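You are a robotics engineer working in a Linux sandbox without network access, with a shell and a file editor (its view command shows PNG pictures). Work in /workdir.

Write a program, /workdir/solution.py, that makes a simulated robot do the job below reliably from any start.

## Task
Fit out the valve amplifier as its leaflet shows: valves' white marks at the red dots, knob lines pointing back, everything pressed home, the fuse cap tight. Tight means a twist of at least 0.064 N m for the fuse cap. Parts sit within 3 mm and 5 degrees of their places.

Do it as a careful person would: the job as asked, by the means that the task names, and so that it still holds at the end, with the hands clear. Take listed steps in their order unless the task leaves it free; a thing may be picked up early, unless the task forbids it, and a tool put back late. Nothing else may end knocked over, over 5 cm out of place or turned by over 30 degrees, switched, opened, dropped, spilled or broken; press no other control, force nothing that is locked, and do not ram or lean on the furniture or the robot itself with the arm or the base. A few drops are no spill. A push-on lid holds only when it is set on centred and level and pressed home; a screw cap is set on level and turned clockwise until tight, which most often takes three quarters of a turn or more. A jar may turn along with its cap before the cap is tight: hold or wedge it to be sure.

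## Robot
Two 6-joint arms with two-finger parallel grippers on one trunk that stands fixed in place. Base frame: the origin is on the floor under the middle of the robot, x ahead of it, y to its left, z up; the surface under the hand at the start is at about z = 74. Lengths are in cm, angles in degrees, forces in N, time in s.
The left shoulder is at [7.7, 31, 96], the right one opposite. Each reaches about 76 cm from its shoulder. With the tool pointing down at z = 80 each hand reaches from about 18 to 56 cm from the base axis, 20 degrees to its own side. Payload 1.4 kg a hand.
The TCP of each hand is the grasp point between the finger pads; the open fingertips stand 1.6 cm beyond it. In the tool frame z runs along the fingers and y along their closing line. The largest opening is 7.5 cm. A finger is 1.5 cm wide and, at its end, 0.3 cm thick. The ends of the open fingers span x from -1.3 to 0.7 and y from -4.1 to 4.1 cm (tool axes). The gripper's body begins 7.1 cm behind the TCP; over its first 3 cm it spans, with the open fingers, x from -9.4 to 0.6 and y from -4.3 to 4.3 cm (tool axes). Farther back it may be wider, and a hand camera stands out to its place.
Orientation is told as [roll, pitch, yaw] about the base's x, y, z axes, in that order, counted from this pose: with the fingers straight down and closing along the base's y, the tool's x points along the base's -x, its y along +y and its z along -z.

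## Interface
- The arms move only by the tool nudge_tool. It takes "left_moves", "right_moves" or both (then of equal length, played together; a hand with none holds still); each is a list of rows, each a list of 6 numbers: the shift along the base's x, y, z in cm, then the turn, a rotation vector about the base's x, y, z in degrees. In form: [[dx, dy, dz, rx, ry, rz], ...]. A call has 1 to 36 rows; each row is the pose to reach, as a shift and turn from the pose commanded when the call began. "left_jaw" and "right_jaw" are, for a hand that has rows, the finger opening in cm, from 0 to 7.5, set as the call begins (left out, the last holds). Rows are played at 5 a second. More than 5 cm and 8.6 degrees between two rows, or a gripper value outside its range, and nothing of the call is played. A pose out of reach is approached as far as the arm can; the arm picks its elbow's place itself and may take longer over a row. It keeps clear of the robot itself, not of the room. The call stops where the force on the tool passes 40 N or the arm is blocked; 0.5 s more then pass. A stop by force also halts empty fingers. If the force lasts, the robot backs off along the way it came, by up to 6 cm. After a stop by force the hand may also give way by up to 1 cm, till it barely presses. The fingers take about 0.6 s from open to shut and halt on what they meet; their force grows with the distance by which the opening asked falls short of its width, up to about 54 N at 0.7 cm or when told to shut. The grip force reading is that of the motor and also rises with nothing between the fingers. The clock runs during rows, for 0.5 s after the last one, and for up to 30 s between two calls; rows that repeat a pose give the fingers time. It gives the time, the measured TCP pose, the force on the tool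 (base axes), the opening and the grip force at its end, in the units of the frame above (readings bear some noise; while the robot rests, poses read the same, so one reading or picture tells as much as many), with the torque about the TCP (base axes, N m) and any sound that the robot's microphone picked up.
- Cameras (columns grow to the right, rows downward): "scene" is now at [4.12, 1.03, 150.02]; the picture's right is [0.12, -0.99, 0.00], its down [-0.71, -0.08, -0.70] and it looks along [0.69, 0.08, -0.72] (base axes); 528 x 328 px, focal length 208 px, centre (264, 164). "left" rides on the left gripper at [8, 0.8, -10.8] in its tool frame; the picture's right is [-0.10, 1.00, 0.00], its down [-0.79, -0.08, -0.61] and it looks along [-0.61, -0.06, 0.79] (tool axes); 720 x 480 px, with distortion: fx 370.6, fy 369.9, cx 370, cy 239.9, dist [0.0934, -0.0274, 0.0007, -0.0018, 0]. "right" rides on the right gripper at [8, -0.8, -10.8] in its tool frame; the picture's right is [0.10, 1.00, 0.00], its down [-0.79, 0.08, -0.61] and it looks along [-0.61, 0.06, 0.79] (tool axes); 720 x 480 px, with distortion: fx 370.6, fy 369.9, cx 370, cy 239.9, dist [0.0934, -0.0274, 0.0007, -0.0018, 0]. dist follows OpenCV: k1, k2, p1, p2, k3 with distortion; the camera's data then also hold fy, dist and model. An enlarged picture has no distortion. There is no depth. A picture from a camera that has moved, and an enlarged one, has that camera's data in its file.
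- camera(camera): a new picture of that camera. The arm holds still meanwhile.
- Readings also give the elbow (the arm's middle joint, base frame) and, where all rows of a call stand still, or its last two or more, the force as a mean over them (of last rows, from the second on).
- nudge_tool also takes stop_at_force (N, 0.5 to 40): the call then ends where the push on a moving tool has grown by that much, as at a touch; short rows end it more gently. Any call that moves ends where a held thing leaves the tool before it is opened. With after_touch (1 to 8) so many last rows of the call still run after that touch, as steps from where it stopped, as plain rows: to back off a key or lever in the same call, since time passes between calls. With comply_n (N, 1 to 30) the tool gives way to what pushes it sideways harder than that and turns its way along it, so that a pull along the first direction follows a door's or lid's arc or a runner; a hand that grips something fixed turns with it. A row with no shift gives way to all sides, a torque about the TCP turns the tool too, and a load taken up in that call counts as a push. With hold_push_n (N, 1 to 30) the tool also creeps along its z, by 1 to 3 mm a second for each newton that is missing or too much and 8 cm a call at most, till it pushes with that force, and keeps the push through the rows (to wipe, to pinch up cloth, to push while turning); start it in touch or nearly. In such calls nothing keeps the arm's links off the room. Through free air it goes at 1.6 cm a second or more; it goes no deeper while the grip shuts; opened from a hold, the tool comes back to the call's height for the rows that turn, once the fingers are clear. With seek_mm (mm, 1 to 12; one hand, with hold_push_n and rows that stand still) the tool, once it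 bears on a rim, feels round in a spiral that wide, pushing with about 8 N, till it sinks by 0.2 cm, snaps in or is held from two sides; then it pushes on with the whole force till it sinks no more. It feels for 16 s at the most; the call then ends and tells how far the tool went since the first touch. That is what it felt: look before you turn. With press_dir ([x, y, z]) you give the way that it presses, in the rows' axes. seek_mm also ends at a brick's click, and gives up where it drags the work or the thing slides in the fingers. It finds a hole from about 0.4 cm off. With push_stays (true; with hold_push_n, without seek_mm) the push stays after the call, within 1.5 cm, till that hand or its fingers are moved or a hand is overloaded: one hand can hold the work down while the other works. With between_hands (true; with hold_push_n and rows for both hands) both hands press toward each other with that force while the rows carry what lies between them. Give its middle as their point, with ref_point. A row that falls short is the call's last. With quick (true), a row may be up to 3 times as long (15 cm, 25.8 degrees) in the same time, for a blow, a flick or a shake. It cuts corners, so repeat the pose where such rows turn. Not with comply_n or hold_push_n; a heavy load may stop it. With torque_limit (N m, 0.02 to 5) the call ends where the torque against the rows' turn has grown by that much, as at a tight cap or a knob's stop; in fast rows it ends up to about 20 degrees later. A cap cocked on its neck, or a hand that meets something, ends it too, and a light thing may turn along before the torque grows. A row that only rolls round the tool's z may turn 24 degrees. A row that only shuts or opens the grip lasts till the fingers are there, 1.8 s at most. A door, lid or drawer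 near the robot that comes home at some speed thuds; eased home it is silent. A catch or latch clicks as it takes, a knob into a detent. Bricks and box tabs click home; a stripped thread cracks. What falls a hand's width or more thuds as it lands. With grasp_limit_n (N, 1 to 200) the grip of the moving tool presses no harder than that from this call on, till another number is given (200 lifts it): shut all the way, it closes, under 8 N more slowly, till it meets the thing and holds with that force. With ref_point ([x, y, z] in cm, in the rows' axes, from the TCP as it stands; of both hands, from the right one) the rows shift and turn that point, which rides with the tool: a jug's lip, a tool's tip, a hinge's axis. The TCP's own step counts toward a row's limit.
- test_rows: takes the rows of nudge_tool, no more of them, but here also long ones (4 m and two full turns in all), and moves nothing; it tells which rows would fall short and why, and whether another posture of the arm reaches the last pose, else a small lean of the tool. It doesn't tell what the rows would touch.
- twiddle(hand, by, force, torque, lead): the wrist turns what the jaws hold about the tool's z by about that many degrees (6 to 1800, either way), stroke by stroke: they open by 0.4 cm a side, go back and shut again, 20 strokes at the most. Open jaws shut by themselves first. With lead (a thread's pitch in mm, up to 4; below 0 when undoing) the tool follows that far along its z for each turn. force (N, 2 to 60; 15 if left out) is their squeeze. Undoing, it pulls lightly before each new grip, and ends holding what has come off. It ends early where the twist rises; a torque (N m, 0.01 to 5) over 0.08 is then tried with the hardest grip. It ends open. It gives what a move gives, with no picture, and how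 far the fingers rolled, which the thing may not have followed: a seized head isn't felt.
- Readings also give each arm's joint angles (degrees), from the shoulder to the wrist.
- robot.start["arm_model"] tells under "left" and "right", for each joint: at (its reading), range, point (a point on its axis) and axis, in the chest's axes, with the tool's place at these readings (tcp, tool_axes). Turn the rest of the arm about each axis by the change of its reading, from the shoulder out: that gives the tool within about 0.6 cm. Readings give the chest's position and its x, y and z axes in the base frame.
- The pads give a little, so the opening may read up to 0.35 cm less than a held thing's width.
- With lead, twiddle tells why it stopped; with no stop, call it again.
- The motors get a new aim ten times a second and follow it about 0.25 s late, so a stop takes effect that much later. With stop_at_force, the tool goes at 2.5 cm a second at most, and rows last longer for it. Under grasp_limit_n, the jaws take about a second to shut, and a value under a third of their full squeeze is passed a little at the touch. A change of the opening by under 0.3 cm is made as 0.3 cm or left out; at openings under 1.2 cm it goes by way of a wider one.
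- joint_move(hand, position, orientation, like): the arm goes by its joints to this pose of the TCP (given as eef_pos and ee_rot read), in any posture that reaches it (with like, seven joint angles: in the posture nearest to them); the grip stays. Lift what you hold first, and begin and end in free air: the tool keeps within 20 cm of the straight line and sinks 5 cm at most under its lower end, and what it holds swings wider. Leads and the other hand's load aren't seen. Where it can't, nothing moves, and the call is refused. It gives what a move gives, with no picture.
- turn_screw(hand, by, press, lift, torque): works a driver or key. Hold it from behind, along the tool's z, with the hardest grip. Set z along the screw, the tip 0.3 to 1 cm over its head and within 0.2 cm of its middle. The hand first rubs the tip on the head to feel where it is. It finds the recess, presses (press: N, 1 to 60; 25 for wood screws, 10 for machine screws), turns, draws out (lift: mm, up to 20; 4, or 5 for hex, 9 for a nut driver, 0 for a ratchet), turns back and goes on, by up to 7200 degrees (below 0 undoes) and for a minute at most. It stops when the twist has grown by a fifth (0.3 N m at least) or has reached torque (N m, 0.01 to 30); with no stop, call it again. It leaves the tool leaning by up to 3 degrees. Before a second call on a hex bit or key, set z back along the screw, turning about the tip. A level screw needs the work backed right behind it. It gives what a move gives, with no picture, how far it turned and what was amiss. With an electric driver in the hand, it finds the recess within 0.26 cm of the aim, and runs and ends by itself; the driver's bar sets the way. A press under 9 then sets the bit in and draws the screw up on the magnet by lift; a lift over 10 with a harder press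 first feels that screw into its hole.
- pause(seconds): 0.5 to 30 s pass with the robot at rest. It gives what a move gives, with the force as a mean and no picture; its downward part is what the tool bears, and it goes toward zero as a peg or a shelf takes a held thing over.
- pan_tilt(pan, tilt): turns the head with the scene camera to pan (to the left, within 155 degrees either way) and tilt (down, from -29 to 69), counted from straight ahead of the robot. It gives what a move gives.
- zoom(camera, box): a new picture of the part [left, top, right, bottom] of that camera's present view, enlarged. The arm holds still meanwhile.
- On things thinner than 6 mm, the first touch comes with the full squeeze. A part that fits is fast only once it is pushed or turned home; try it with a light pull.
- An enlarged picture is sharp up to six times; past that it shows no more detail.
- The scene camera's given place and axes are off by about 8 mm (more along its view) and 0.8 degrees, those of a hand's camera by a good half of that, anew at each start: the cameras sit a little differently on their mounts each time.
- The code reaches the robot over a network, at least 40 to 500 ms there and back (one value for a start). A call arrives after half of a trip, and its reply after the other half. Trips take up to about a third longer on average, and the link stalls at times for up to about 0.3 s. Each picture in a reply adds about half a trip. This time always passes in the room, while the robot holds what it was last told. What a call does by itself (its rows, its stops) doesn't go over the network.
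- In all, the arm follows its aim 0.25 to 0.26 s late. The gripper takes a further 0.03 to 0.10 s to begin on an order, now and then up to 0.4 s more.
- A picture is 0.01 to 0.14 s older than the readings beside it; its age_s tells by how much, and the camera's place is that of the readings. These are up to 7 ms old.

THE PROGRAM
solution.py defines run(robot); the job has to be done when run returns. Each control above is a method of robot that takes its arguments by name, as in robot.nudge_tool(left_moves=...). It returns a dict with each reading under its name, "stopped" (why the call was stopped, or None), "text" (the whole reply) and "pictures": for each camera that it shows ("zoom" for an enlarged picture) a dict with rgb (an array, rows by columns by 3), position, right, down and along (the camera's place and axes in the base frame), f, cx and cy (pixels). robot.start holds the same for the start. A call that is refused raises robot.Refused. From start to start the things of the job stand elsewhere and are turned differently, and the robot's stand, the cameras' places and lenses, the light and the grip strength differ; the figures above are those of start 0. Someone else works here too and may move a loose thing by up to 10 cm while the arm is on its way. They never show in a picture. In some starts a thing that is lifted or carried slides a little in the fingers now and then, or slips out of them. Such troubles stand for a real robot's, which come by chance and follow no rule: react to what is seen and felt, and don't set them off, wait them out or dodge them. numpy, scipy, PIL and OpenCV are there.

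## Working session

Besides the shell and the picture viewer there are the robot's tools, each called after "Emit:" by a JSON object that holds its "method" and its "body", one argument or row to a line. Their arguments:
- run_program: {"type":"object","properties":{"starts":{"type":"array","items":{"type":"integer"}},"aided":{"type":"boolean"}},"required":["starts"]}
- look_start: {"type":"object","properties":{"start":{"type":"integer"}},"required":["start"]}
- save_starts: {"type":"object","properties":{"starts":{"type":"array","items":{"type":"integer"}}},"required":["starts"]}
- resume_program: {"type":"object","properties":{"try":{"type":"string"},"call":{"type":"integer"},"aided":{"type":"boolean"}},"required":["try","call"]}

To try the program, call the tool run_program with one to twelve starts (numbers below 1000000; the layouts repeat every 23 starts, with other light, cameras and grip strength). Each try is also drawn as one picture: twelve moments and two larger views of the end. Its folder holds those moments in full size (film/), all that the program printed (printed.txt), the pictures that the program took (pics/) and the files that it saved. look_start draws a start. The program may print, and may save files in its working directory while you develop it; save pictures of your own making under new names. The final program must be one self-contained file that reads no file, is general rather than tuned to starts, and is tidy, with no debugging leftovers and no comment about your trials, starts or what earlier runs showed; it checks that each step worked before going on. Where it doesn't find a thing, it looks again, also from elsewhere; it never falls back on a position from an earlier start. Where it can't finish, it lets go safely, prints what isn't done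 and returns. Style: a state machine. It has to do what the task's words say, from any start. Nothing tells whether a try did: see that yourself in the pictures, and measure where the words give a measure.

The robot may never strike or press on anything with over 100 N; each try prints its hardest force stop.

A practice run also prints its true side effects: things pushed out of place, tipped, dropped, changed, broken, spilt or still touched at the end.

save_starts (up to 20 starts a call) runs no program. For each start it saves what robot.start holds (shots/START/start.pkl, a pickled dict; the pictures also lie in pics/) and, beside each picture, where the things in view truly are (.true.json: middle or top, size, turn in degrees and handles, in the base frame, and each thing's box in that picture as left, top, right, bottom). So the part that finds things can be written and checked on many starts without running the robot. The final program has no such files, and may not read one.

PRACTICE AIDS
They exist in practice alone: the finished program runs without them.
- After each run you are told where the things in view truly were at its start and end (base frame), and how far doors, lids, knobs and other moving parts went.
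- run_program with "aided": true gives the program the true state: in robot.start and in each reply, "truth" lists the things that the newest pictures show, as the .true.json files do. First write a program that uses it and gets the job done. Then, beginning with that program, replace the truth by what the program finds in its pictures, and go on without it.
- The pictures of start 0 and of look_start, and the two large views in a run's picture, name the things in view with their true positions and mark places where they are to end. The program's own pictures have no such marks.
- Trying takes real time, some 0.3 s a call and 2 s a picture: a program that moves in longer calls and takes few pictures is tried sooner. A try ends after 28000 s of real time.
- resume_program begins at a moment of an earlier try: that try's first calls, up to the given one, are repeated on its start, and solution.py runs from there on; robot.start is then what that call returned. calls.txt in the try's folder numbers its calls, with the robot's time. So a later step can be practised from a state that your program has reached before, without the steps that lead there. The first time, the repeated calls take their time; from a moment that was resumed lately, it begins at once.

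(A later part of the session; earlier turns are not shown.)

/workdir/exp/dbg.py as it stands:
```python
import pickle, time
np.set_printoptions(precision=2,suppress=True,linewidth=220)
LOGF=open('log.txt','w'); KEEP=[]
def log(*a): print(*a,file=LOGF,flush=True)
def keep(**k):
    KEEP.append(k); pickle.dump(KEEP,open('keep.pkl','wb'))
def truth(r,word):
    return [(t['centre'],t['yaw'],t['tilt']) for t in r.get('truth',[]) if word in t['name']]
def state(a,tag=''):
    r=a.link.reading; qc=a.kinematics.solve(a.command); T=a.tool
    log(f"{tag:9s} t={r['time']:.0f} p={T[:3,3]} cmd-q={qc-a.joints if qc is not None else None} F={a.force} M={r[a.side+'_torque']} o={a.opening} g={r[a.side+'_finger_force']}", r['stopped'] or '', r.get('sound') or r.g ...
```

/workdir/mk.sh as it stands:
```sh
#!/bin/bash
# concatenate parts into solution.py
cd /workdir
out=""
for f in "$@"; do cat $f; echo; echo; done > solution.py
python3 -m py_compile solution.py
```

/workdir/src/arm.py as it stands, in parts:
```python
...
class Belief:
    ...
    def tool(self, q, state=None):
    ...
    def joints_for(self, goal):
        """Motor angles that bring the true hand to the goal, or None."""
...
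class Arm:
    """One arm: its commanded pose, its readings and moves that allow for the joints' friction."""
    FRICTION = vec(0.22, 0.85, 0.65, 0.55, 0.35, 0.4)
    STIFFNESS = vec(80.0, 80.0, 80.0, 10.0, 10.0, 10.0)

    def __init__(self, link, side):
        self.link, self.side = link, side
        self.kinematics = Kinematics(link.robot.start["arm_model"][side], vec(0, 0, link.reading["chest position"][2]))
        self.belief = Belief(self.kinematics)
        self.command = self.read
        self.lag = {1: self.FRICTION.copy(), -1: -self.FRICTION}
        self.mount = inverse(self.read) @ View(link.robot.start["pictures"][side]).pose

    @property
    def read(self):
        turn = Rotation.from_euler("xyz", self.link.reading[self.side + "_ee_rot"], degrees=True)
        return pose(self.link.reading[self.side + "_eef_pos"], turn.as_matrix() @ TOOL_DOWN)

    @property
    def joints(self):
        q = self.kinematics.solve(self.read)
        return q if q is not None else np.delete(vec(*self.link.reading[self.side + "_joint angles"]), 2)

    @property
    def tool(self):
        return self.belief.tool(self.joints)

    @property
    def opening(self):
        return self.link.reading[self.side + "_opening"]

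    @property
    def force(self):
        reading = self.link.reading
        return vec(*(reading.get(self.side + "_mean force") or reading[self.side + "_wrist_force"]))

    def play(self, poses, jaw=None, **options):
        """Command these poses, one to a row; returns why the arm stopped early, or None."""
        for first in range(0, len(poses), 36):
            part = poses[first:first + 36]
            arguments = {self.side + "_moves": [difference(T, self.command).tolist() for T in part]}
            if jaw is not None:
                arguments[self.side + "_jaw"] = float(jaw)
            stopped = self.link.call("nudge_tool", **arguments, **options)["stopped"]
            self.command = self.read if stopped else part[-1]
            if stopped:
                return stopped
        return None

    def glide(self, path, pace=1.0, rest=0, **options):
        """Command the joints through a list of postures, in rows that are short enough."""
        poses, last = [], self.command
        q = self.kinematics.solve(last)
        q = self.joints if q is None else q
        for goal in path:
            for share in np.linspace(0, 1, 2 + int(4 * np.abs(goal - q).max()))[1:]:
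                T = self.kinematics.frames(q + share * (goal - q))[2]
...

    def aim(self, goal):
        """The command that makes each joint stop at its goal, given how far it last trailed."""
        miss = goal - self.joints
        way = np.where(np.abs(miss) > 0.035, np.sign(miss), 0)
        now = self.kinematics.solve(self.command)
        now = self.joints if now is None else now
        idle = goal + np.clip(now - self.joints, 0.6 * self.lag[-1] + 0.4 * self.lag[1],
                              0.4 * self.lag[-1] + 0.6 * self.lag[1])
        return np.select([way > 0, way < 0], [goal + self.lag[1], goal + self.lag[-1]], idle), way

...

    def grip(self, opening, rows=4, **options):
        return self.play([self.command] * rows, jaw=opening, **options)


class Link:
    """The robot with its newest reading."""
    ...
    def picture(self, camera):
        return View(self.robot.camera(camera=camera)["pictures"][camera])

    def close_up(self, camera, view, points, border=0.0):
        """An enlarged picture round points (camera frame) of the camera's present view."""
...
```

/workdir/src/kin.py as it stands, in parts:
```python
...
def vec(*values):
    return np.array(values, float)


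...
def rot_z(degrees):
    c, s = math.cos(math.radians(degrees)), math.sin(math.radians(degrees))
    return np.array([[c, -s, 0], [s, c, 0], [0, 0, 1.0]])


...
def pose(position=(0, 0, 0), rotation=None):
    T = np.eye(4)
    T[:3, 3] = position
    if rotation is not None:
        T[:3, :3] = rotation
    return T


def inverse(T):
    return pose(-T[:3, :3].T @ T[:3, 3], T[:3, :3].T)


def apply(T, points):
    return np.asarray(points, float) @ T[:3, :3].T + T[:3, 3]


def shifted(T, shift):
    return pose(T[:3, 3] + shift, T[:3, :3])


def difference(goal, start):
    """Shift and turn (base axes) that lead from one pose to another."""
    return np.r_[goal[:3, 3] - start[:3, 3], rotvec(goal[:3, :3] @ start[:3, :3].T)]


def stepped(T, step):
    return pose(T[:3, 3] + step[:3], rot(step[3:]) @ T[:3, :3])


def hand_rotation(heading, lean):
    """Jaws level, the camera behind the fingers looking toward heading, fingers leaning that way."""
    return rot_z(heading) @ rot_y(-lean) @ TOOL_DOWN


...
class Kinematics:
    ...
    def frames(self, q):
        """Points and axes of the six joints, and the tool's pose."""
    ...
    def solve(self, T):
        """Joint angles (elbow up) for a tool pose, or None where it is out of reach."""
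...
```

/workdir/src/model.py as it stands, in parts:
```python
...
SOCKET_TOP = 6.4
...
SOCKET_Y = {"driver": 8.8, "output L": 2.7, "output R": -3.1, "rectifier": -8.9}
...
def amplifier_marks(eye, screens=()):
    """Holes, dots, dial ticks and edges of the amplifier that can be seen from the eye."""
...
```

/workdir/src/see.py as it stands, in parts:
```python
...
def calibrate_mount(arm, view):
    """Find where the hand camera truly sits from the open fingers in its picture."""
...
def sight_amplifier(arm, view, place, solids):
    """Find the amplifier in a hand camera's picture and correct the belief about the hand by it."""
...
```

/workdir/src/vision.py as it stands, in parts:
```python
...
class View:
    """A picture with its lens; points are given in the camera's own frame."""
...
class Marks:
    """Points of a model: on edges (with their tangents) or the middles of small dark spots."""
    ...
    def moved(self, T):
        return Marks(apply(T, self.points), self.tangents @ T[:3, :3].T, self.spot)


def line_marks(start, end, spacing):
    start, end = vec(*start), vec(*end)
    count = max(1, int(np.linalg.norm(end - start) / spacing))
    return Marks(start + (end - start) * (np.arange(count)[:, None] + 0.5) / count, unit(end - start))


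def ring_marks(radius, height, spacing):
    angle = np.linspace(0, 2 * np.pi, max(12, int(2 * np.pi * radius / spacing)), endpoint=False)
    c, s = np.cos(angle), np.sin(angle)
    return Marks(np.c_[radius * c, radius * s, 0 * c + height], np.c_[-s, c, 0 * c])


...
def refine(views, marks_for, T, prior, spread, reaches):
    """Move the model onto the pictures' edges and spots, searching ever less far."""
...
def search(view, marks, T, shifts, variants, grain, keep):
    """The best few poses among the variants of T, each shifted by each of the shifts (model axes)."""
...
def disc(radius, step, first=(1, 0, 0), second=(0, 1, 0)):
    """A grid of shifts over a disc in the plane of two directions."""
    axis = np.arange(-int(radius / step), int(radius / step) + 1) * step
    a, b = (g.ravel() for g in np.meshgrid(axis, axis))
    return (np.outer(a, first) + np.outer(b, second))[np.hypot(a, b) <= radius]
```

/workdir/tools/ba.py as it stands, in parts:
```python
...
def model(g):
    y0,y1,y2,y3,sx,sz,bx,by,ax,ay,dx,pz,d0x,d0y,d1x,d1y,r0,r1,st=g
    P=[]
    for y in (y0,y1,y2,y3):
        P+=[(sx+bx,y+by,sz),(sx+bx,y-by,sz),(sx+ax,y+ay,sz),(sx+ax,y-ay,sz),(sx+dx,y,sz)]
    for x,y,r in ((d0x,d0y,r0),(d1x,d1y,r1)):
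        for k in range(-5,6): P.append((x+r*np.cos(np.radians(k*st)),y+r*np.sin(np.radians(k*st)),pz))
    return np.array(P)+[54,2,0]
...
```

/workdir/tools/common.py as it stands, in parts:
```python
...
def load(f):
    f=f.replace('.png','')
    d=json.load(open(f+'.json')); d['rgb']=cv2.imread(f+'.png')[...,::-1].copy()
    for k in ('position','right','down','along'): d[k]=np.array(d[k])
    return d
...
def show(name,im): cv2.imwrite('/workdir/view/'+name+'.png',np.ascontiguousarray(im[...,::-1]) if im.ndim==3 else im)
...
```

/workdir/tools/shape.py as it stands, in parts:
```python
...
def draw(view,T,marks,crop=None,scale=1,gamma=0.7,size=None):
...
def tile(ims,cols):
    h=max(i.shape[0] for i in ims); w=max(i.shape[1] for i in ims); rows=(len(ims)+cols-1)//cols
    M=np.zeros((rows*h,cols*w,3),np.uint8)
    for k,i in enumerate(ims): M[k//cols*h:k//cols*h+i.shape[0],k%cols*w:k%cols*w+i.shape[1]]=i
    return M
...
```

```bash
cd /workdir && cat $(ls -d runs/* | tail -1)/log.txt
```

```text
still1 [-0.08 -0.27  0.41  0.21  0.   -0.02] [-0.08 -0.27  0.41  0.21  0.   -0.02] [ 0.3   0.74 -0.31 -0.33  0.29  0.18] 6.5
still1 [-0.08 -0.26  0.41  0.21  0.   -0.02] [-0.08 -0.26  0.41  0.21  0.   -0.02] [ 0.29  0.73 -0.29 -0.34  0.28  0.17] 7.5
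still1 [-0.08 -0.26  0.41  0.21  0.   -0.02] [-0.08 -0.26  0.41  0.21  0.   -0.02] [ 0.29  0.73 -0.29 -0.34  0.28  0.17] 8.5
still1 [-0.07 -0.25  0.41  0.21  0.   -0.02] [-0.07 -0.25  0.41  0.21  0.   -0.02] [ 0.29  0.69 -0.23 -0.36  0.28  0.17] 9.6
still1 [-0.07 -0.25  0.41  0.21  0.   -0.02] [-0.07 -0.25  0.41  0.21  0.   -0.02] [ 0.29  0.69 -0.23 -0.36  0.28  0.17] 10.7
still1 [-0.07 -0.25  0.41  0.26 -0.08  0.08] [-0.07 -0.25  0.41  0.26 -0.08  0.08] [ 0.29  0.79 -0.42 -0.17  0.32  0.27] 11.7
pause [-0.07 -0.24  0.41  0.26 -0.08  0.08] [-0.07 -0.24  0.41  0.26 -0.08  0.08] [ 0.28  0.78 -0.4  -0.18  0.32  0.26] 13.6
pause [-0.06 -0.23  0.41  0.26 -0.08  0.08] [-0.06 -0.23  0.41  0.26 -0.08  0.08] [ 0.28  0.75 -0.35 -0.2   0.32  0.25] 15.5
pause [-0.06 -0.23  0.41  0.26 -0.08  0.08] [-0.06 -0.23  0.41  0.26 -0.08  0.08] [ 0.28  0.75 -0.35 -0.2   0.32  0.25] 17.3
tiny [-0.06 -0.22  0.41  0.26 -0.08  0.08] [-0.06 -0.22  0.41  0.26 -0.08  0.08] [ 0.27  0.73 -0.33 -0.21  0.31  0.24] 18.4
tiny [-0.06 -0.22  0.41  0.26 -0.08  0.08] [-0.06 -0.22  0.41  0.26 -0.08  0.08] [ 0.27  0.73 -0.33 -0.21  0.31  0.24] 19.4
tiny [-0.06 -0.22  0.4   0.26 -0.08  0.08] [-0.06 -0.22  0.4   0.26 -0.08  0.08] [ 0.27  0.73 -0.35 -0.18  0.31  0.24] 20.5
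tiny [-0.05 -0.2   0.38  0.26 -0.08  0.08] [-0.05 -0.2   0.38  0.26 -0.08  0.08] [ 0.25  0.68 -0.3  -0.18  0.31  0.23] 21.6
tiny [-0.05 -0.2   0.38  0.26 -0.08  0.08] [-0.05 -0.2   0.38  0.26 -0.08  0.08] [ 0.25  0.68 -0.3  -0.17  0.31  0.23] 22.6
tiny [-0.04 -0.2   0.38  0.26 -0.08  0.08] [-0.04 -0.2   0.38  0.26 -0.08  0.08] [ 0.26  0.66 -0.27 -0.19  0.31  0.24] 23.7
tiny [-0.04 -0.19  0.38  0.26 -0.08  0.08] [-0.04 -0.19  0.38  0.26 -0.08  0.08] [ 0.25  0.64 -0.25 -0.2   0.31  0.23] 24.7
tiny [-0.04 -0.19  0.38  0.26 -0.08  0.08] [-0.04 -0.19  0.38  0.26 -0.08  0.08] [ 0.25  0.64 -0.25 -0.2   0.31  0.23] 25.8
z1 [ 0.06 -0.11  0.41  0.41 -0.34  0.09] [ 0.06 -0.11  0.51  0.41 -0.34  0.09] [ 0.23  0.67 -0.06 -0.11  0.3   0.2 ] 26.9
z1 [ 0.09 -0.09  0.41  0.46 -0.43  0.09] [ 0.09 -0.09  0.61  0.46 -0.43  0.09] [ 0.22  0.71  0.07 -0.18  0.29  0.2 ] 27.9
z1 [ 0.13 -0.07  0.32  0.51 -0.52  0.09] [ 0.13 -0.07  0.62  0.51 -0.52  0.09] [ 0.23  0.7   0.08 -0.08  0.3   0.2 ] 29.0
z1 [ 0.15 -0.05  0.29  0.51 -0.52  0.09] [ 0.15 -0.05  0.69  0.51 -0.52  0.09] [ 0.22  0.66  0.32 -0.27  0.29  0.2 ] 30.1
z1 [ 0.15 -0.06  0.25  0.56 -0.6   0.09] [ 0.15 -0.06  0.75  0.56 -0.6   0.09] [ 0.23  0.79  0.2  -0.2   0.3   0.21] 31.1
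z1 [ 0.06 -0.07  0.05  0.46 -0.43  0.09] [ 0.06 -0.07  0.65  0.46 -0.43  0.09] [ 0.18  0.77  0.06 -0.23  0.28  0.17] 32.2
z1 [ 0.07 -0.05  0.06  0.51 -0.52  0.09] [ 0.07 -0.05  0.76  0.51 -0.52  0.09] [ 0.17  0.86  0.13 -0.3   0.27  0.15] 33.3
z1 [ 0.1  -0.02 -0.03  0.56 -0.6   0.09] [ 0.1  -0.02  0.77  0.56 -0.6   0.09] [ 0.15  0.87  0.12 -0.19  0.26  0.14] 34.4
z1 [ 0.15  0.01 -0.15  0.56 -0.6   0.09] [ 0.15  0.01  0.75  0.56 -0.6   0.09] [ 0.15  0.72  0.32 -0.24  0.26  0.14] 35.5
z1 [ 0.07 -0.03 -0.43  0.51 -0.52  0.09] [ 0.07 -0.03  0.57  0.51 -0.52  0.09] [ 0.15  0.79 -0.17  0.09  0.26  0.13] 36.5
z1 [ 0.11 -0.01 -0.43  0.56 -0.6   0.09] [ 0.11 -0.01  0.67  0.56 -0.6   0.09] [ 0.15  0.81 -0.01  0.    0.26  0.14] 37.6
z1 [ 0.1  -0.01 -0.44  0.56 -0.6   0.09] [ 0.1  -0.01  0.76  0.56 -0.6   0.09] [ 0.14  0.87  0.1  -0.17  0.26  0.13] 38.7
z4 [ 0.13  0.02 -0.49  0.56 -0.6   0.09] [ 0.13  0.02  0.81  0.56 -0.6   0.09] [ 0.13  0.79  0.34 -0.33  0.25  0.12] 40.3
z4 [ 0.08 -0.04 -0.69  0.56 -0.6   0.09] [ 0.08 -0.04  0.71  0.56 -0.6   0.09] [ 0.16  0.94 -0.13 -0.01  0.27  0.15] 42.0
z4 [ 0.09  0.01 -0.74  0.56 -0.6   0.09] [ 0.09  0.01  0.76  0.56 -0.6   0.09] [ 0.12  0.88  0.08 -0.16  0.25  0.11] 43.7
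z4 [ 0.11 -0.01 -0.78  0.56 -0.6   0.09] [ 0.11 -0.01  0.82  0.56 -0.6   0.09] [ 0.15  0.89  0.2  -0.29  0.26  0.14] 45.3
z4 [ 0.11 -0.01 -1.    0.61 -0.69  0.09] [ 0.11 -0.01  0.7   0.61 -0.69  0.09] [ 0.15  0.94 -0.18  0.14  0.26  0.14] 47.0
z4 [ 0.16  0.   -1.07  0.61 -0.69  0.09] [ 0.16  0.    0.73  0.61 -0.69  0.09] [0.17 0.84 0.05 0.01 0.27 0.15] 48.6
z4 [ 0.18  0.   -1.2   0.61 -0.69  0.09] [ 0.18  0.    0.7   0.61 -0.69  0.09] [0.18 0.79 0.07 0.04 0.28 0.16] 50.3
z4 [ 0.2   0.05 -1.31  0.61 -0.69  0.09] [ 0.2   0.05  0.69  0.61 -0.69  0.09] [ 0.14  0.68  0.22 -0.    0.26  0.13] 52.0
z4 [ 0.19  0.05 -1.32  0.56 -0.6   0.09] [ 0.19  0.05  0.78  0.56 -0.6   0.09] [ 0.13  0.65  0.51 -0.36  0.26  0.12] 53.7
z4 [ 0.08  0.01 -1.55  0.51 -0.52  0.09] [ 0.08  0.01  0.65  0.51 -0.52  0.09] [ 0.11  0.78  0.01 -0.1   0.25  0.1 ] 55.3
z4 [ 0.1   0.01 -1.6   0.56 -0.6   0.09] [ 0.1   0.01  0.7   0.56 -0.6   0.09] [ 0.12  0.86 -0.03 -0.03  0.25  0.11] 57.0
z4 [ 0.11  0.05 -1.71  0.51 -0.52  0.09] [ 0.11  0.05  0.69  0.51 -0.52  0.09] [ 0.09  0.7   0.25 -0.25  0.23  0.08] 58.7
zsf [ 0.13  0.05 -1.76  0.56 -0.6   0.09] [ 0.13  0.05  0.74  0.56 -0.6   0.09] [ 0.1   0.78  0.21 -0.18  0.24  0.09] 59.7
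zsf [ 0.16  0.04 -1.86  0.61 -0.69  0.09] [ 0.16  0.04  0.74  0.61 -0.69  0.09] [ 0.13  0.82  0.1  -0.02  0.25  0.12] 60.8
zsf [ 0.16  0.04 -1.86  0.61 -0.69  0.09] [ 0.16  0.04  0.84  0.61 -0.69  0.09] [ 0.13  0.88  0.25 -0.22  0.25  0.12] 61.9
zsf [ 0.04  0.03 -2.12  0.51 -0.52  0.09] [ 0.04  0.03  0.68  0.51 -0.52  0.09] [ 0.06  0.88 -0.08 -0.1   0.23  0.06] 62.9
zsf [ 0.11  0.   -2.27  0.46 -0.43  0.09] [ 0.11  0.    0.63  0.46 -0.43  0.09] [ 0.14  0.65  0.21 -0.26  0.26  0.13] 64.0
zsf [ 0.1   0.01 -2.32  0.51 -0.52  0.09] [ 0.1   0.01  0.68  0.51 -0.52  0.09] [ 0.12  0.78  0.08 -0.17  0.25  0.11] 65.0
zsf [ 0.11  0.02 -2.33  0.51 -0.52  0.09] [ 0.11  0.02  0.77  0.51 -0.52  0.09] [ 0.12  0.8   0.26 -0.36  0.25  0.11] 66.1
zsf [ 0.11 -0.03 -2.53  0.51 -0.52 -0.01] [ 0.11 -0.03  0.67  0.51 -0.52 -0.01] [ 0.16  0.81  0.01 -0.12  0.23  0.06] 67.2
```

```bash
cd /workdir && cat > exp/e5.py <<'EOF'
def run(robot):
    link=Link(robot); R=Arm(link,'right'); K=R.kinematics
    FK=lambda q:K.frames(q)[2]
    R.glide([K.solve(pose((38,-20,97),hand_rotation(20,15)))])
    q0=K.solve(pose((49,-5,90),hand_rotation(30,25)))
    R.glide([q0],rest=1); T0=R.command
    def rec(kind):
        qc=K.solve(R.command)
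        keep(kind=kind,qc=qc,q=R.joints,T=R.read,C=R.command,F=R.force); log(kind,difference(R.read,R.command),qc-R.joints,round(link.reading['time'],1))
    rng=np.random.default_rng(0)
    for k in range(5):
        G=shifted(T0,rng.uniform(-.3,.3,3))
        R.play([shifted(G,(0,0,2))]+[shifted(G,(0,0,z)) for z in (2,1.5,1,.5,0)]); rec('repz')
    for name,zs in (('fast',(1,1,0)),('mid',(1,1,.66,.33,0)),('slow',(1,1,.8,.6,.4,.3,.2,.1,0))):
      for k in range(6):
        q=q0+rng.uniform(-.5,.5,6); back=vec(1,2.2,1.8,-1.5,1.3,1.3)
        R.play([FK(q-z*back) for z in zs]); rec(name)
    for rows in (1,2):
      for k in range(6):
        q=q0+rng.uniform(-1,1,6)
        amp=np.linspace(1.5,0.3,18 if rows==1 else 12)*(1.4 if rows==1 else 1)
        P=[]
        for i,a in enumerate(amp): P+=[FK(q+(-1)**i*a*vec(.25,.9,-.5,-.4,.4,.4))]*rows
        R.play(P+[FK(q)]*2); rec('dither%d'%rows)
EOF
./mk.sh src/{kin,vision,model,arm,see}.py exp/dbg.py exp/e5.py
```

```text
(no output)
```

Emit:
{"method": "run_program", "body": {
  "starts": [0],
  "aided": true
}}

```text
start 0: the program ran to its end; ended at 118 s after 37 calls; force stops 0; side effects: none; picture: runs/010_start0/film.png
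truly, at the start (base frame, cm): small driver valve middle [44.7, -25.1, 79.0], turned -37.0 degrees; black output valve middle [43.7, -18.0, 79.9], turned -52.0 degrees; black output valve middle [51.8, -24.2, 79.9], turned -122.0 degrees; red rectifier valve middle [50.8, -17.0, 79.6], turned -102.0 degrees; valve shield middle [62.6, 26.3, 78.8], turned -112.0 degrees; fuse cap middle [41.5, 24.3, 75.1], turned -111.0 degrees; large knob middle [36.9, 15.9, 74.9], turned -51.0 degrees; small knob middle [57.2, -35.2, 74.9], turned -96.0 degrees; black key middle [48.2, 34.0, 75.3], turned -89.0 degrees; white high c key middle [50.7, 44.4, 74.8], turned -91.0 degrees; white d key middle [50.7, 49.8, 74.8], turned -92.0 degrees; white f key middle [50.7, 39.0, 74.8], turned -91.0 degrees; white a key middle [50.7, 55.2, 74.8], turned -92.0 degrees; black key middle [60.0, 34.0, 75.3], turned -88.0 degrees; fuse block middle [54.7, 24.8, 74.8], turned -90.0 degrees; valve block middle [47.8, -21.1, 75.0], turned -82.0 degrees
truly, at the end (base frame, cm): glass fuse middle [54.7, 24.8, 76.0], turned -90.0 degrees; small driver valve middle [44.7, -25.1, 79.0], turned -37.0 degrees; black output valve middle [43.7, -18.0, 79.9], turned -52.0 degrees; black output valve middle [51.8, -24.2, 79.9], turned -122.0 degrees; red rectifier valve middle [50.8, -17.0, 79.6], turned -102.0 degrees; valve shield middle [62.6, 26.3, 78.8], turned -112.0 degrees; fuse cap middle [41.5, 24.3, 75.1], turned -111.0 degrees; large knob middle [36.9, 15.9, 74.9], turned -51.0 degrees; small knob middle [57.2, -35.2, 74.9], turned -96.0 degrees; valve amplifier middle [54.0, 2.0, 79.7], turned -90.0 degrees; valve block middle [47.8, -21.1, 75.0], turned -82.0 degrees; black key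 middle [48.2, 34.0, 75.3], turned -89.0 degrees; white high c key middle [50.7, 44.4, 74.8], turned -91.0 degrees; white d key middle [50.7, 49.8, 74.8], turned -92.0 degrees; white f key middle [50.7, 39.0, 74.8], turned -91.0 degrees; fuse block middle [54.7, 24.8, 74.8], turned -90.0 degrees
```

```bash
cd /workdir && cat $(ls -d runs/* | tail -1)/log.txt
```

```text
repz [-0.02 -0.07  0.45  0.36 -0.26  0.09] [ 0.13  0.68 -0.21 -0.07  0.26  0.12] 7.4
repz [ 0.07 -0.11  0.25  0.29  0.05  0.13] [ 0.27  0.16  0.29 -0.35  0.41  0.24] 9.5
repz [ 0.01  0.02  0.7   0.53 -0.38  0.13] [ 0.09  0.76  0.19 -0.35  0.33  0.08] 11.5
repz [ 0.07  0.05  0.75  0.58 -0.47  0.03] [ 0.09  0.71  0.34 -0.36  0.29 -0.01] 13.6
repz [ 0.01  0.21  0.25  0.21  0.   -0.02] [-0.15 -0.11  0.73 -0.52  0.09 -0.23] 15.7
fast [ 0.25 -0.16  1.03  0.46 -0.9  -0.02] [ 0.3   0.96  0.52 -0.47  0.08  0.27] 17.1
fast [ 0.21 -0.14  0.98  0.53 -0.66 -0.01] [ 0.33  0.85  0.64 -0.65  0.26  0.23] 18.6
fast [ 0.28  0.11  1.03  0.91 -0.88  0.27] [ 0.19  0.78  0.75 -0.31  0.5   0.28] 20.1
fast [ 0.2  -0.01  0.75  0.44 -0.8  -0.05] [ 0.13  0.72  0.28 -0.08  0.01  0.08] 21.5
fast [-0.04 -0.05  0.68  0.36 -0.47  0.36] [ 0.09  0.95 -0.16 -0.2   0.26  0.37] 23.0
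fast [ 0.1  -0.09  1.04  0.75 -0.76  0.16] [ 0.26  1.22  0.1  -0.29  0.42  0.27] 24.4
mid [-0.02  0.03  0.84  0.55 -0.46  0.42] [ 0.08  0.92  0.22 -0.47  0.44  0.35] 26.3
mid [ 0.14 -0.1   0.74  0.68 -0.63  0.18] [ 0.3   0.9  -0.03  0.01  0.46  0.32] 28.2
mid [ 0.12 -0.05  0.81  0.6  -0.66  0.26] [ 0.22  0.91  0.13 -0.17  0.38  0.35] 30.0
mid [ 0.11  0.04  0.93  0.82 -0.79  0.34] [ 0.16  1.1   0.05 -0.05  0.5   0.32] 31.9
mid [ 0.17 -0.02  0.77  0.77 -0.9   0.16] [ 0.21  1.05 -0.25  0.36  0.36  0.25] 33.7
mid [ 0.11 -0.07  0.77  0.78 -0.74  0.18] [ 0.27  1.12 -0.34  0.26  0.46  0.27] 35.6
slow [ 0.07 -0.16  0.61  0.55 -0.57  0.11] [ 0.29  1.01 -0.46  0.22  0.34  0.29] 38.5
slow [ 0.1  -0.07  0.76  0.44 -0.77  0.16] [ 0.14  1.01 -0.14  0.02  0.12  0.28] 41.1
slow [ 0.06  0.02  0.73  0.8  -0.59  0.31] [ 0.18  0.98 -0.18  0.11  0.56  0.27] 43.8
slow [ 0.25 -0.02  0.85  0.57 -0.84  0.02] [ 0.2   0.74  0.46 -0.18  0.15  0.17] 46.5
slow [ 0.1  -0.03  0.67  0.68 -0.64  0.08] [ 0.19  0.92 -0.22  0.2   0.36  0.13] 49.1
slow [ 0.07 -0.05  0.81  0.63 -0.74  0.04] [ 0.16  1.1  -0.21  0.07  0.25  0.1 ] 51.8
dither1 [-0.07 -0.08 -0.17 -0.06  0.11 -0.15] [ 0.03  0.1  -0.52  0.3  -0.05 -0.11] 56.6
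dither1 [-0.05  0.07 -0.12 -0.04  0.09  0.06] [-0.09 -0.13 -0.05  0.08 -0.   -0.03] 61.5
dither1 [-0.06 -0.06 -0.21 -0.05  0.08  0.09] [ 0.03  0.04 -0.53  0.4   0.05  0.1 ] 66.4
dither1 [-0.08 -0.02 -0.16 -0.01  0.1   0.02] [-0.01  0.07 -0.45  0.3   0.05 -0.  ] 71.2
dither1 [-0.13  0.02 -0.25  0.    0.22  0.08] [-0.05 -0.02 -0.49  0.32  0.12 -0.03] 76.1
dither1 [-0.05 -0.03 -0.05 -0.18  0.18 -0.14] [-0.03 -0.12  0.14 -0.26 -0.12 -0.13] 81.0
dither2 [-0.15  0.05 -0.32 -0.16  0.27  0.09] [-0.14 -0.14 -0.42  0.25 -0.03 -0.05] 87.0
dither2 [-0.04  0.03 -0.31  0.12  0.27  0.15] [ 0.04 -0.24 -0.28  0.34  0.29  0.07] 93.1
dither2 [-0.17 -0.03 -0.32 -0.18  0.42  0.11] [-0.04 -0.14 -0.4   0.09  0.09  0.04] 99.2
dither2 [-0.01  0.05  0.07  0.27  0.09  0.22] [ 0.05  0.04  0.09 -0.07  0.37  0.14] 105.2
dither2 [-0.02 -0.03 -0.19 -0.23  0.15  0.14] [-0.01 -0.23  0.01 -0.03 -0.06  0.17] 111.3
dither2 [-0.13 -0.01 -0.34 -0.05  0.31 -0.04] [-0.04 -0.1  -0.54  0.35  0.07 -0.11] 117.3
```

```bash
cd /workdir
python3 - <<'EOF'
import json
d=json.load(open('shots/0/pics/000_scene.true.json')) if True else None
for t in (d if isinstance(d,list) else d.get('things',d))[:6]: print(t)
EOF
cat > tools/parts1.py <<'EOF'
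import sys; sys.path.insert(0,'/workdir/tools')
from shape import *
exec(open('/workdir/src/model.py').read())
P='/workdir/runs/005_start0/pics/'
AMP=pose((54,2,74))
def cam_by_amp(name):
    v=View(load(P+name)); T=inverse(v.pose)@AMP
    mf=lambda T: amplifier_marks(inverse(T)[:3,3])
    variants=[T@pose((0,0,z),rot_z(t)) for t in (-5,-2.5,0,2.5,5) for z in (-1.4,-.7,0,.7,1.4)]
    fits=[refine([v],mf,s,T,(2,2,2,4,4,4),(.5,.4,.3,.2,.12,.07,.05,.05)) for s in search(v,mf(T),T,disc(3,.2),variants,.2,5)]
    f=max(fits,key=lambda f:f.support); print(name,f.support,f.count,np.sqrt(np.diag(f.covariance)))
    return v,AMP@inverse(f.T)
if __name__=='__main__':
    out={}
    for a,b in (('003_right','004_zoom'),('007_right','008_zoom')):
        v,C=cam_by_amp(a); z=View(load(P+b)); out[a]=(v,C); out[b]=(z,C@inverse(v.pose)@z.pose); print(difference(v.pose,z.pose))
    V={'driver':(44.7,-25.1,-37),'out1':(43.7,-18,-52),'out2':(51.8,-24.2,-122),'rect':(50.8,-17,-102)}
    ims=[]
    for k in ('004_zoom','008_zoom'):
        v,C=out[k]; m=Marks()
        for n,(x,y,yaw) in V.items():
            at=pose((x,y,76))
            m+=(ring_marks(1.6,0,.3)+ring_marks(1.6,2,.3)+line_marks((0,0,0),(0,0,10),1.0)).moved(at)
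        ims.append(draw(v,inverse(C),m,scale=1.3))
    show('p',tile(ims,2))
EOF
python3 tools/parts1.py
```

```text
{'name': 'small driver valve', 'centre': [44.7, -25.1, 79.0], 'size': [2.9, 2.9, 8.8], 'yaw': -37.0, 'tilt': 0, 'foot_top_z': [74.6, 83.4], 'box': [344, 220, 356, 236]}
{'name': 'black output valve', 'centre': [43.7, -18.0, 79.9], 'size': [3.8, 3.8, 10.7], 'yaw': -52.0, 'tilt': 0, 'foot_top_z': [74.6, 85.3], 'box': [324, 218, 338, 236]}
{'name': 'black output valve', 'centre': [51.8, -24.2, 79.9], 'size': [3.8, 3.8, 10.7], 'yaw': -122.0, 'tilt': 0, 'foot_top_z': [74.6, 85.3], 'box': [338, 201, 352, 218]}
{'name': 'red rectifier valve', 'centre': [50.8, -17.0, 79.6], 'size': [3.8, 3.8, 10.1], 'yaw': -102.0, 'tilt': 0, 'foot_top_z': [74.6, 84.7], 'box': [320, 201, 332, 219]}
{'name': 'valve shield', 'centre': [62.6, 26.3, 78.8], 'size': [4.0, 4.0, 9.6], 'yaw': -112.0, 'tilt': 0, 'foot_top_z': [74.0, 83.6], 'box': [218, 169, 230, 190]}
{'name': 'fuse cap', 'centre': [41.5, 24.3, 75.1], 'size': [2.0, 2.0, 2.2], 'yaw': -111.0, 'tilt': 0, 'foot_top_z': [74.0, 76.2], 'box': [214, 224, 220, 231]}
003_right 0.9079083347819863 191 [0.046 0.04  0.033 0.192 0.169 0.098]
[ 0.     0.     0.     0.     0.004 -0.003]
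007_right 0.6900606200746868 368 [0.052 0.089 0.036 0.084 0.181 0.085]
[0. 0. 0. 0. 0. 0.]
```

View /workdir/view/p.png

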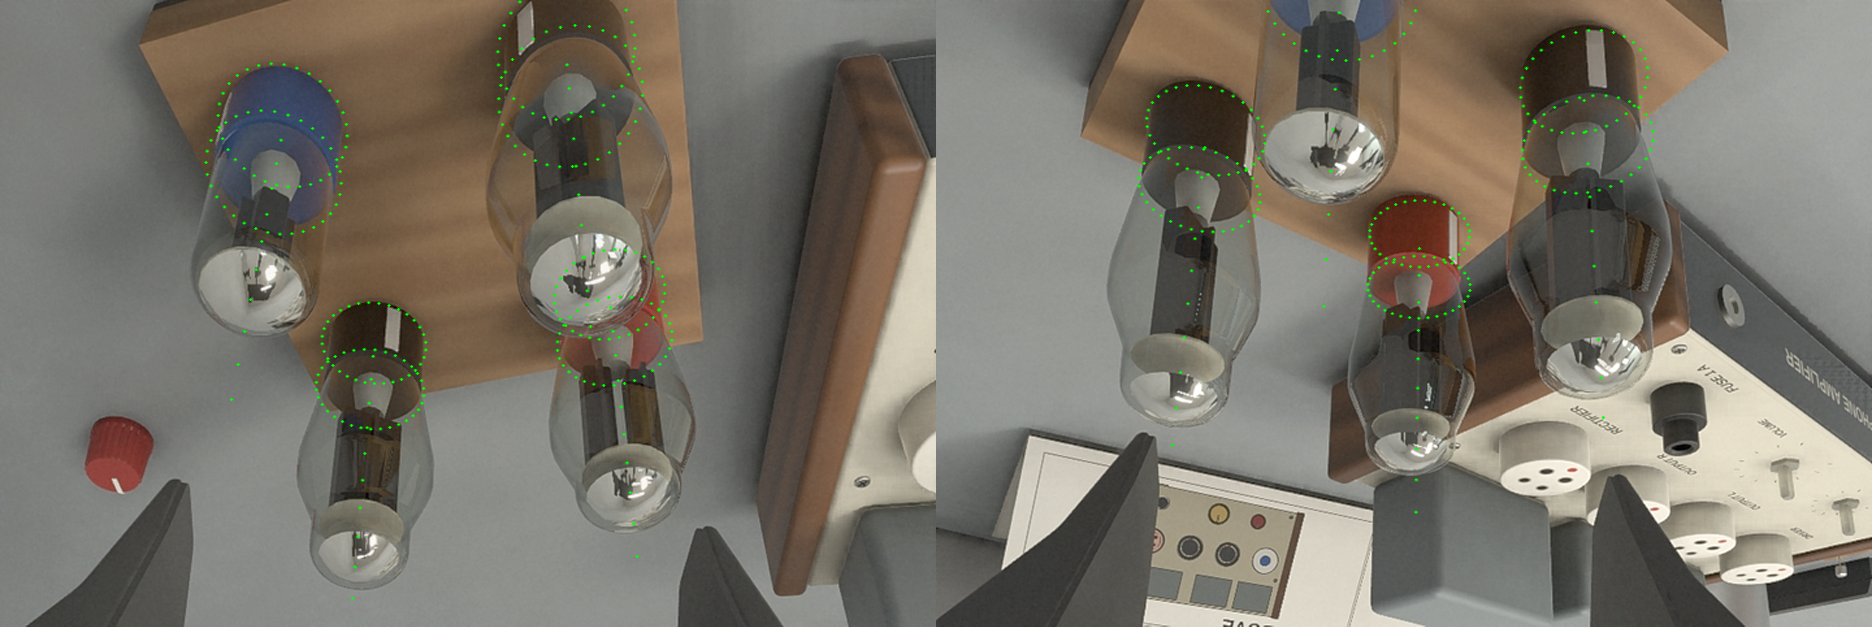

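```bash
cd /workdir && python3 - <<'EOF'
import re
s=open('src/arm.py').read()
a=s.index('    def aim(self, goal):'); b=s.index('    def grip(self')
new='''    @property
    def trail(self):
        """How far each joint's command is ahead of the joint."""
        ordered = self.kinematics.solve(self.command)
        return np.zeros(6) if ordered is None else ordered - self.joints

    def line(self, goal, step=1.0, rest=0, **options):
        """Move the true hand straight to the goal, each joint led by what its friction takes."""
        start, q, lead, poses = self.tool, self.joints, self.trail, []
        way = difference(goal, start)
        count = max(1, math.ceil(max(np.linalg.norm(way[:3]) / step, np.linalg.norm(way[3:]) / (3 * step))))
        for share in np.arange(1, count + 1) / count:
            ahead = self.belief.joints_for(stepped(start, share * way))
            if ahead is None:
                return "out of reach"
            lead = np.clip(lead + 6 * (ahead - q), -self.FRICTION, self.FRICTION)
            q = ahead
            poses.append(self.kinematics.frames(q + lead)[2])
        return self.play(poses + poses[-1:] * rest, **options)

    def settle(self, goal, point=(0, 0, 0), within=0.05, tries=8, **options):
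        """Bring the true hand to the goal, judged at a point of the tool frame; returns the miss."""
        target = self.belief.joints_for(goal)
        for attempt in range(tries + 1):
            off = apply(goal, point) - apply(self.tool, point)
            miss = max(np.linalg.norm(off * (1, 1, 0.3)), np.linalg.norm(difference(goal, self.tool)[3:]) / 12)
            if miss < within or attempt == tries or target is None:
                return miss
            gap, trail = target - self.joints, self.trail
            moves = np.abs(gap) > self.FINEST
            ahead = np.sign(gap) * np.clip(np.sign(gap) * trail, self.FRICTION * 0.8, self.FRICTION * 1.2 + 0.2)
            command = np.where(moves, target + ahead, self.joints + 0.7 * trail)
            if self.glide([command], **options):
                return math.inf

'''
s=s[:a]+new+s[b:]
s=s.replace("FRICTION = vec(0.22, 0.85, 0.65, 0.55, 0.35, 0.4)","FRICTION = vec(0.2, 0.8, 0.25, 0.25, 0.3, 0.25)\n    FINEST = vec(0.04, 0.08, 0.12, 0.12, 0.1, 0.15)")
s=s.replace("        self.lag = {1: self.FRICTION.copy(), -1: -self.FRICTION}\n","")
open('src/arm.py','w').write(s)
EOF
cat > exp/h.py <<'EOF'
class H:
    def __init__(s,robot,amp=(54,2,0)):
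        s.robot=robot; s.link=Link(robot); s.R=Arm(s.link,'right'); s.L=Arm(s.link,'left')
        s.AMP=pose((amp[0],amp[1],74),rot_z(amp[2]))
        for a in (s.R,s.L): log(calibrate_mount(a,View(robot.start['pictures'][a.side])),a.mount[:3,3])
    def go(s,a,T,**k): return a.glide([a.belief.joints_for(T)],**k)
    def sight(s,a,solids=()):
        v=s.link.picture(a.side); before=a.tool
        f=sight_amplifier(a,v,s.AMP,solids)
        log('sight',round(f.support,2),f.count,difference(a.tool,before))
        s.note(a,'sight',support=f.support,seen=s.AMP@inverse(f.T)@inverse(a.mount)); return v
    def note(s,a,kind,**k):
        keep(kind=kind,n=s.robot._n-1,side=a.side,q=a.joints,trail=a.trail,tool=a.tool,mount=a.mount,opening=a.opening,truth=s.link.reading.get('truth'),F=a.force,**k)
    def zoom(s,a,v,P,half):
        z=s.link.close_up(a.side,v,apply(inverse(a.tool@a.mount),np.array(P,float).reshape(-1,3)),half); s.note(a,'zoom'); return z
    def scene_zoom(s,P,half):
        v=View(s.robot.start['pictures']['scene']); return s.link.close_up('scene',v,apply(inverse(v.pose),np.array(P,float).reshape(-1,3)),half)
    def st(s,a,tag,word):
        r=s.link.reading; extra=[l for l in r['text'].split('\n') if not any(l.startswith(p) for p in ('left','right','chest','head','time','truth'))]
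        log(f"{tag:7s} t={r['time']:.0f} p={a.tool[:3,3]} tr={a.trail} F={a.force} M={r[a.side+'_torque']} o={a.opening} g={r[a.side+'_finger_force']}",truth(r,word),r['stopped'] or '',' | '.join(extra)[:260])
EOF
cat > exp/e6.py <<'EOF'
def run(robot):
    h=H(robot); R=h.R; link=h.link; W='rectifier'
    (x,y,_),yaw,_=truth(robot.start,W)[0]; part=pose((x,y,76),rot_z(yaw+90))
    hold=pose((0,0,5.0),hand_rotation(20,25))
    h.go(R,pose((38,-20,97),hand_rotation(20,15)))
    h.go(R,pose((48,-3,91),hand_rotation(25,20)),rest=1); h.sight(R)
    G=part@hold
    h.go(R,shifted(G,(0,0,10)),rest=1,jaw=5.4); h.sight(R)
    R.line(shifted(G,(0,0,5))); log(R.settle(shifted(G,(0,0,5)),within=.1)); h.sight(R)
    R.line(G,step=.7); log(R.settle(G,within=.08)); h.st(R,'at',W); h.sight(R)
    R.grip(0,rows=8,grasp_limit_n=40); h.st(R,'grip',W); h.sight(R)
    for dz in (.6,1.2,2): R.line(shifted(G,(0,0,dz)),step=.3,rest=2); h.st(R,'lift',W)
    R.line(shifted(G,(0,0,13))); h.st(R,'up',W)
    S=h.AMP@pose((0,SOCKET_Y[W],SOCKET_TOP)); P=S@hold
    h.go(R,shifted(P,(0,0,9))); v=h.sight(R); h.zoom(R,v,apply(R.tool@inverse(hold),[(0,0,-1.4),(0,0,2.4)]),1.0); h.st(R,'over',W)
    v=link.picture('scene'); h.scene_zoom(apply(R.tool@inverse(hold),(0,0,3)),8)
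    R.line(shifted(P,(0,0,2.5))); tip=inverse(hold)[:3,3]; log(R.settle(shifted(P,(0,0,2.3)),tip))
    v=h.sight(R); h.zoom(R,v,apply(S,[(0,0,0),(0,0,4.6)]),1.0); h.st(R,'hover',W)
    log(R.settle(shifted(P,(0,0,1.9)),tip))
    v=h.sight(R); h.zoom(R,v,apply(S,[(0,0,0),(0,0,4.2)]),1.0); h.st(R,'hover',W)
    c=vec(*truth(link.reading,W)[0][0]); off=np.r_[S[:2,3]-c[:2],0]; log('off',off)
    log(R.settle(shifted(P,off+(0,0,1.8)),tip)); link.picture('right'); h.st(R,'hover',W)
    for k in range(14):
        R.play([shifted(R.command,(0,0,-.3))]*3); h.st(R,'push',W)
        if k%3==2: v=link.picture('right'); h.zoom(R,v,apply(S,[(0,0,0),(0,0,3.5)]),1.0)
        if R.force[2]>28: break
    R.line(R.tool,rest=2); h.st(R,'relax',W)
    R.grip(4.8); h.st(R,'open',W)
    R.line(shifted(R.tool,(0,0,7))); h.sight(R); h.st(R,'end',W)
EOF
./mk.sh src/{kin,vision,model,arm,see}.py exp/dbg.py exp/h.py exp/e6.py
```

```text
(no output)
```

Emit:
{"method": "run_program", "body": {
  "starts": [0],
  "aided": true
}}

```text
start 0: the program ran to its end; ended at 96 s after 77 calls; force stops 0; side effects: none; picture: runs/011_start0/film.png
truly, at the start (base frame, cm): small driver valve middle [44.7, -25.1, 79.0], turned -37.0 degrees; black output valve middle [43.7, -18.0, 79.9], turned -52.0 degrees; black output valve middle [51.8, -24.2, 79.9], turned -122.0 degrees; red rectifier valve middle [50.8, -17.0, 79.6], turned -102.0 degrees; valve shield middle [62.6, 26.3, 78.8], turned -112.0 degrees; fuse cap middle [41.5, 24.3, 75.1], turned -111.0 degrees; large knob middle [36.9, 15.9, 74.9], turned -51.0 degrees; small knob middle [57.2, -35.2, 74.9], turned -96.0 degrees; black key middle [48.2, 34.0, 75.3], turned -89.0 degrees; white high c key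 middle [50.7, 44.4, 74.8], turned -91.0 degrees; white d key middle [50.7, 49.8, 74.8], turned -92.0 degrees; white f key middle [50.7, 39.0, 74.8], turned -91.0 degrees; white a key middle [50.7, 55.2, 74.8], turned -92.0 degrees; black key middle [60.0, 34.0, 75.3], turned -88.0 degrees; fuse block middle [54.7, 24.8, 74.8], turned -90.0 degrees; valve block middle [47.8, -21.1, 75.0], turned -82.0 degrees
truly, at the end (base frame, cm): glass fuse middle [54.7, 24.8, 76.0], turned -90.0 degrees; small driver valve middle [44.7, -25.1, 79.0], turned -37.0 degrees; black output valve middle [43.7, -18.0, 79.9], turned -52.0 degrees; black output valve middle [51.8, -24.1, 79.9], turned -122.0 degrees; red rectifier valve middle [53.9, -6.8, 85.2], turned -90.0 degrees; valve shield middle [62.6, 26.3, 78.8], turned -112.0 degrees; fuse cap middle [41.5, 24.3, 75.1], turned -111.0 degrees; large knob middle [36.9, 15.9, 74.9], turned -51.0 degrees; small knob middle [57.2, -35.2, 74.9], turned -96.0 degrees; valve amplifier middle [54.0, 2.0, 79.7], turned -90.0 degrees; valve block middle [47.7, -21.1, 75.0], turned -82.0 degrees; amplifier leaflet middle [82.8, 3.6, 87.3], turned -77.0 degrees; black key middle [48.2, 34.0, 75.3], turned -89.0 degrees; white high c key middle [50.7, 44.4, 74.8], turned -91.0 degrees; white d key middle [50.7, 49.8, 74.8], turned -92.0 degrees; white f key middle [50.7, 39.0, 74.8], turned -91.0 degrees
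```

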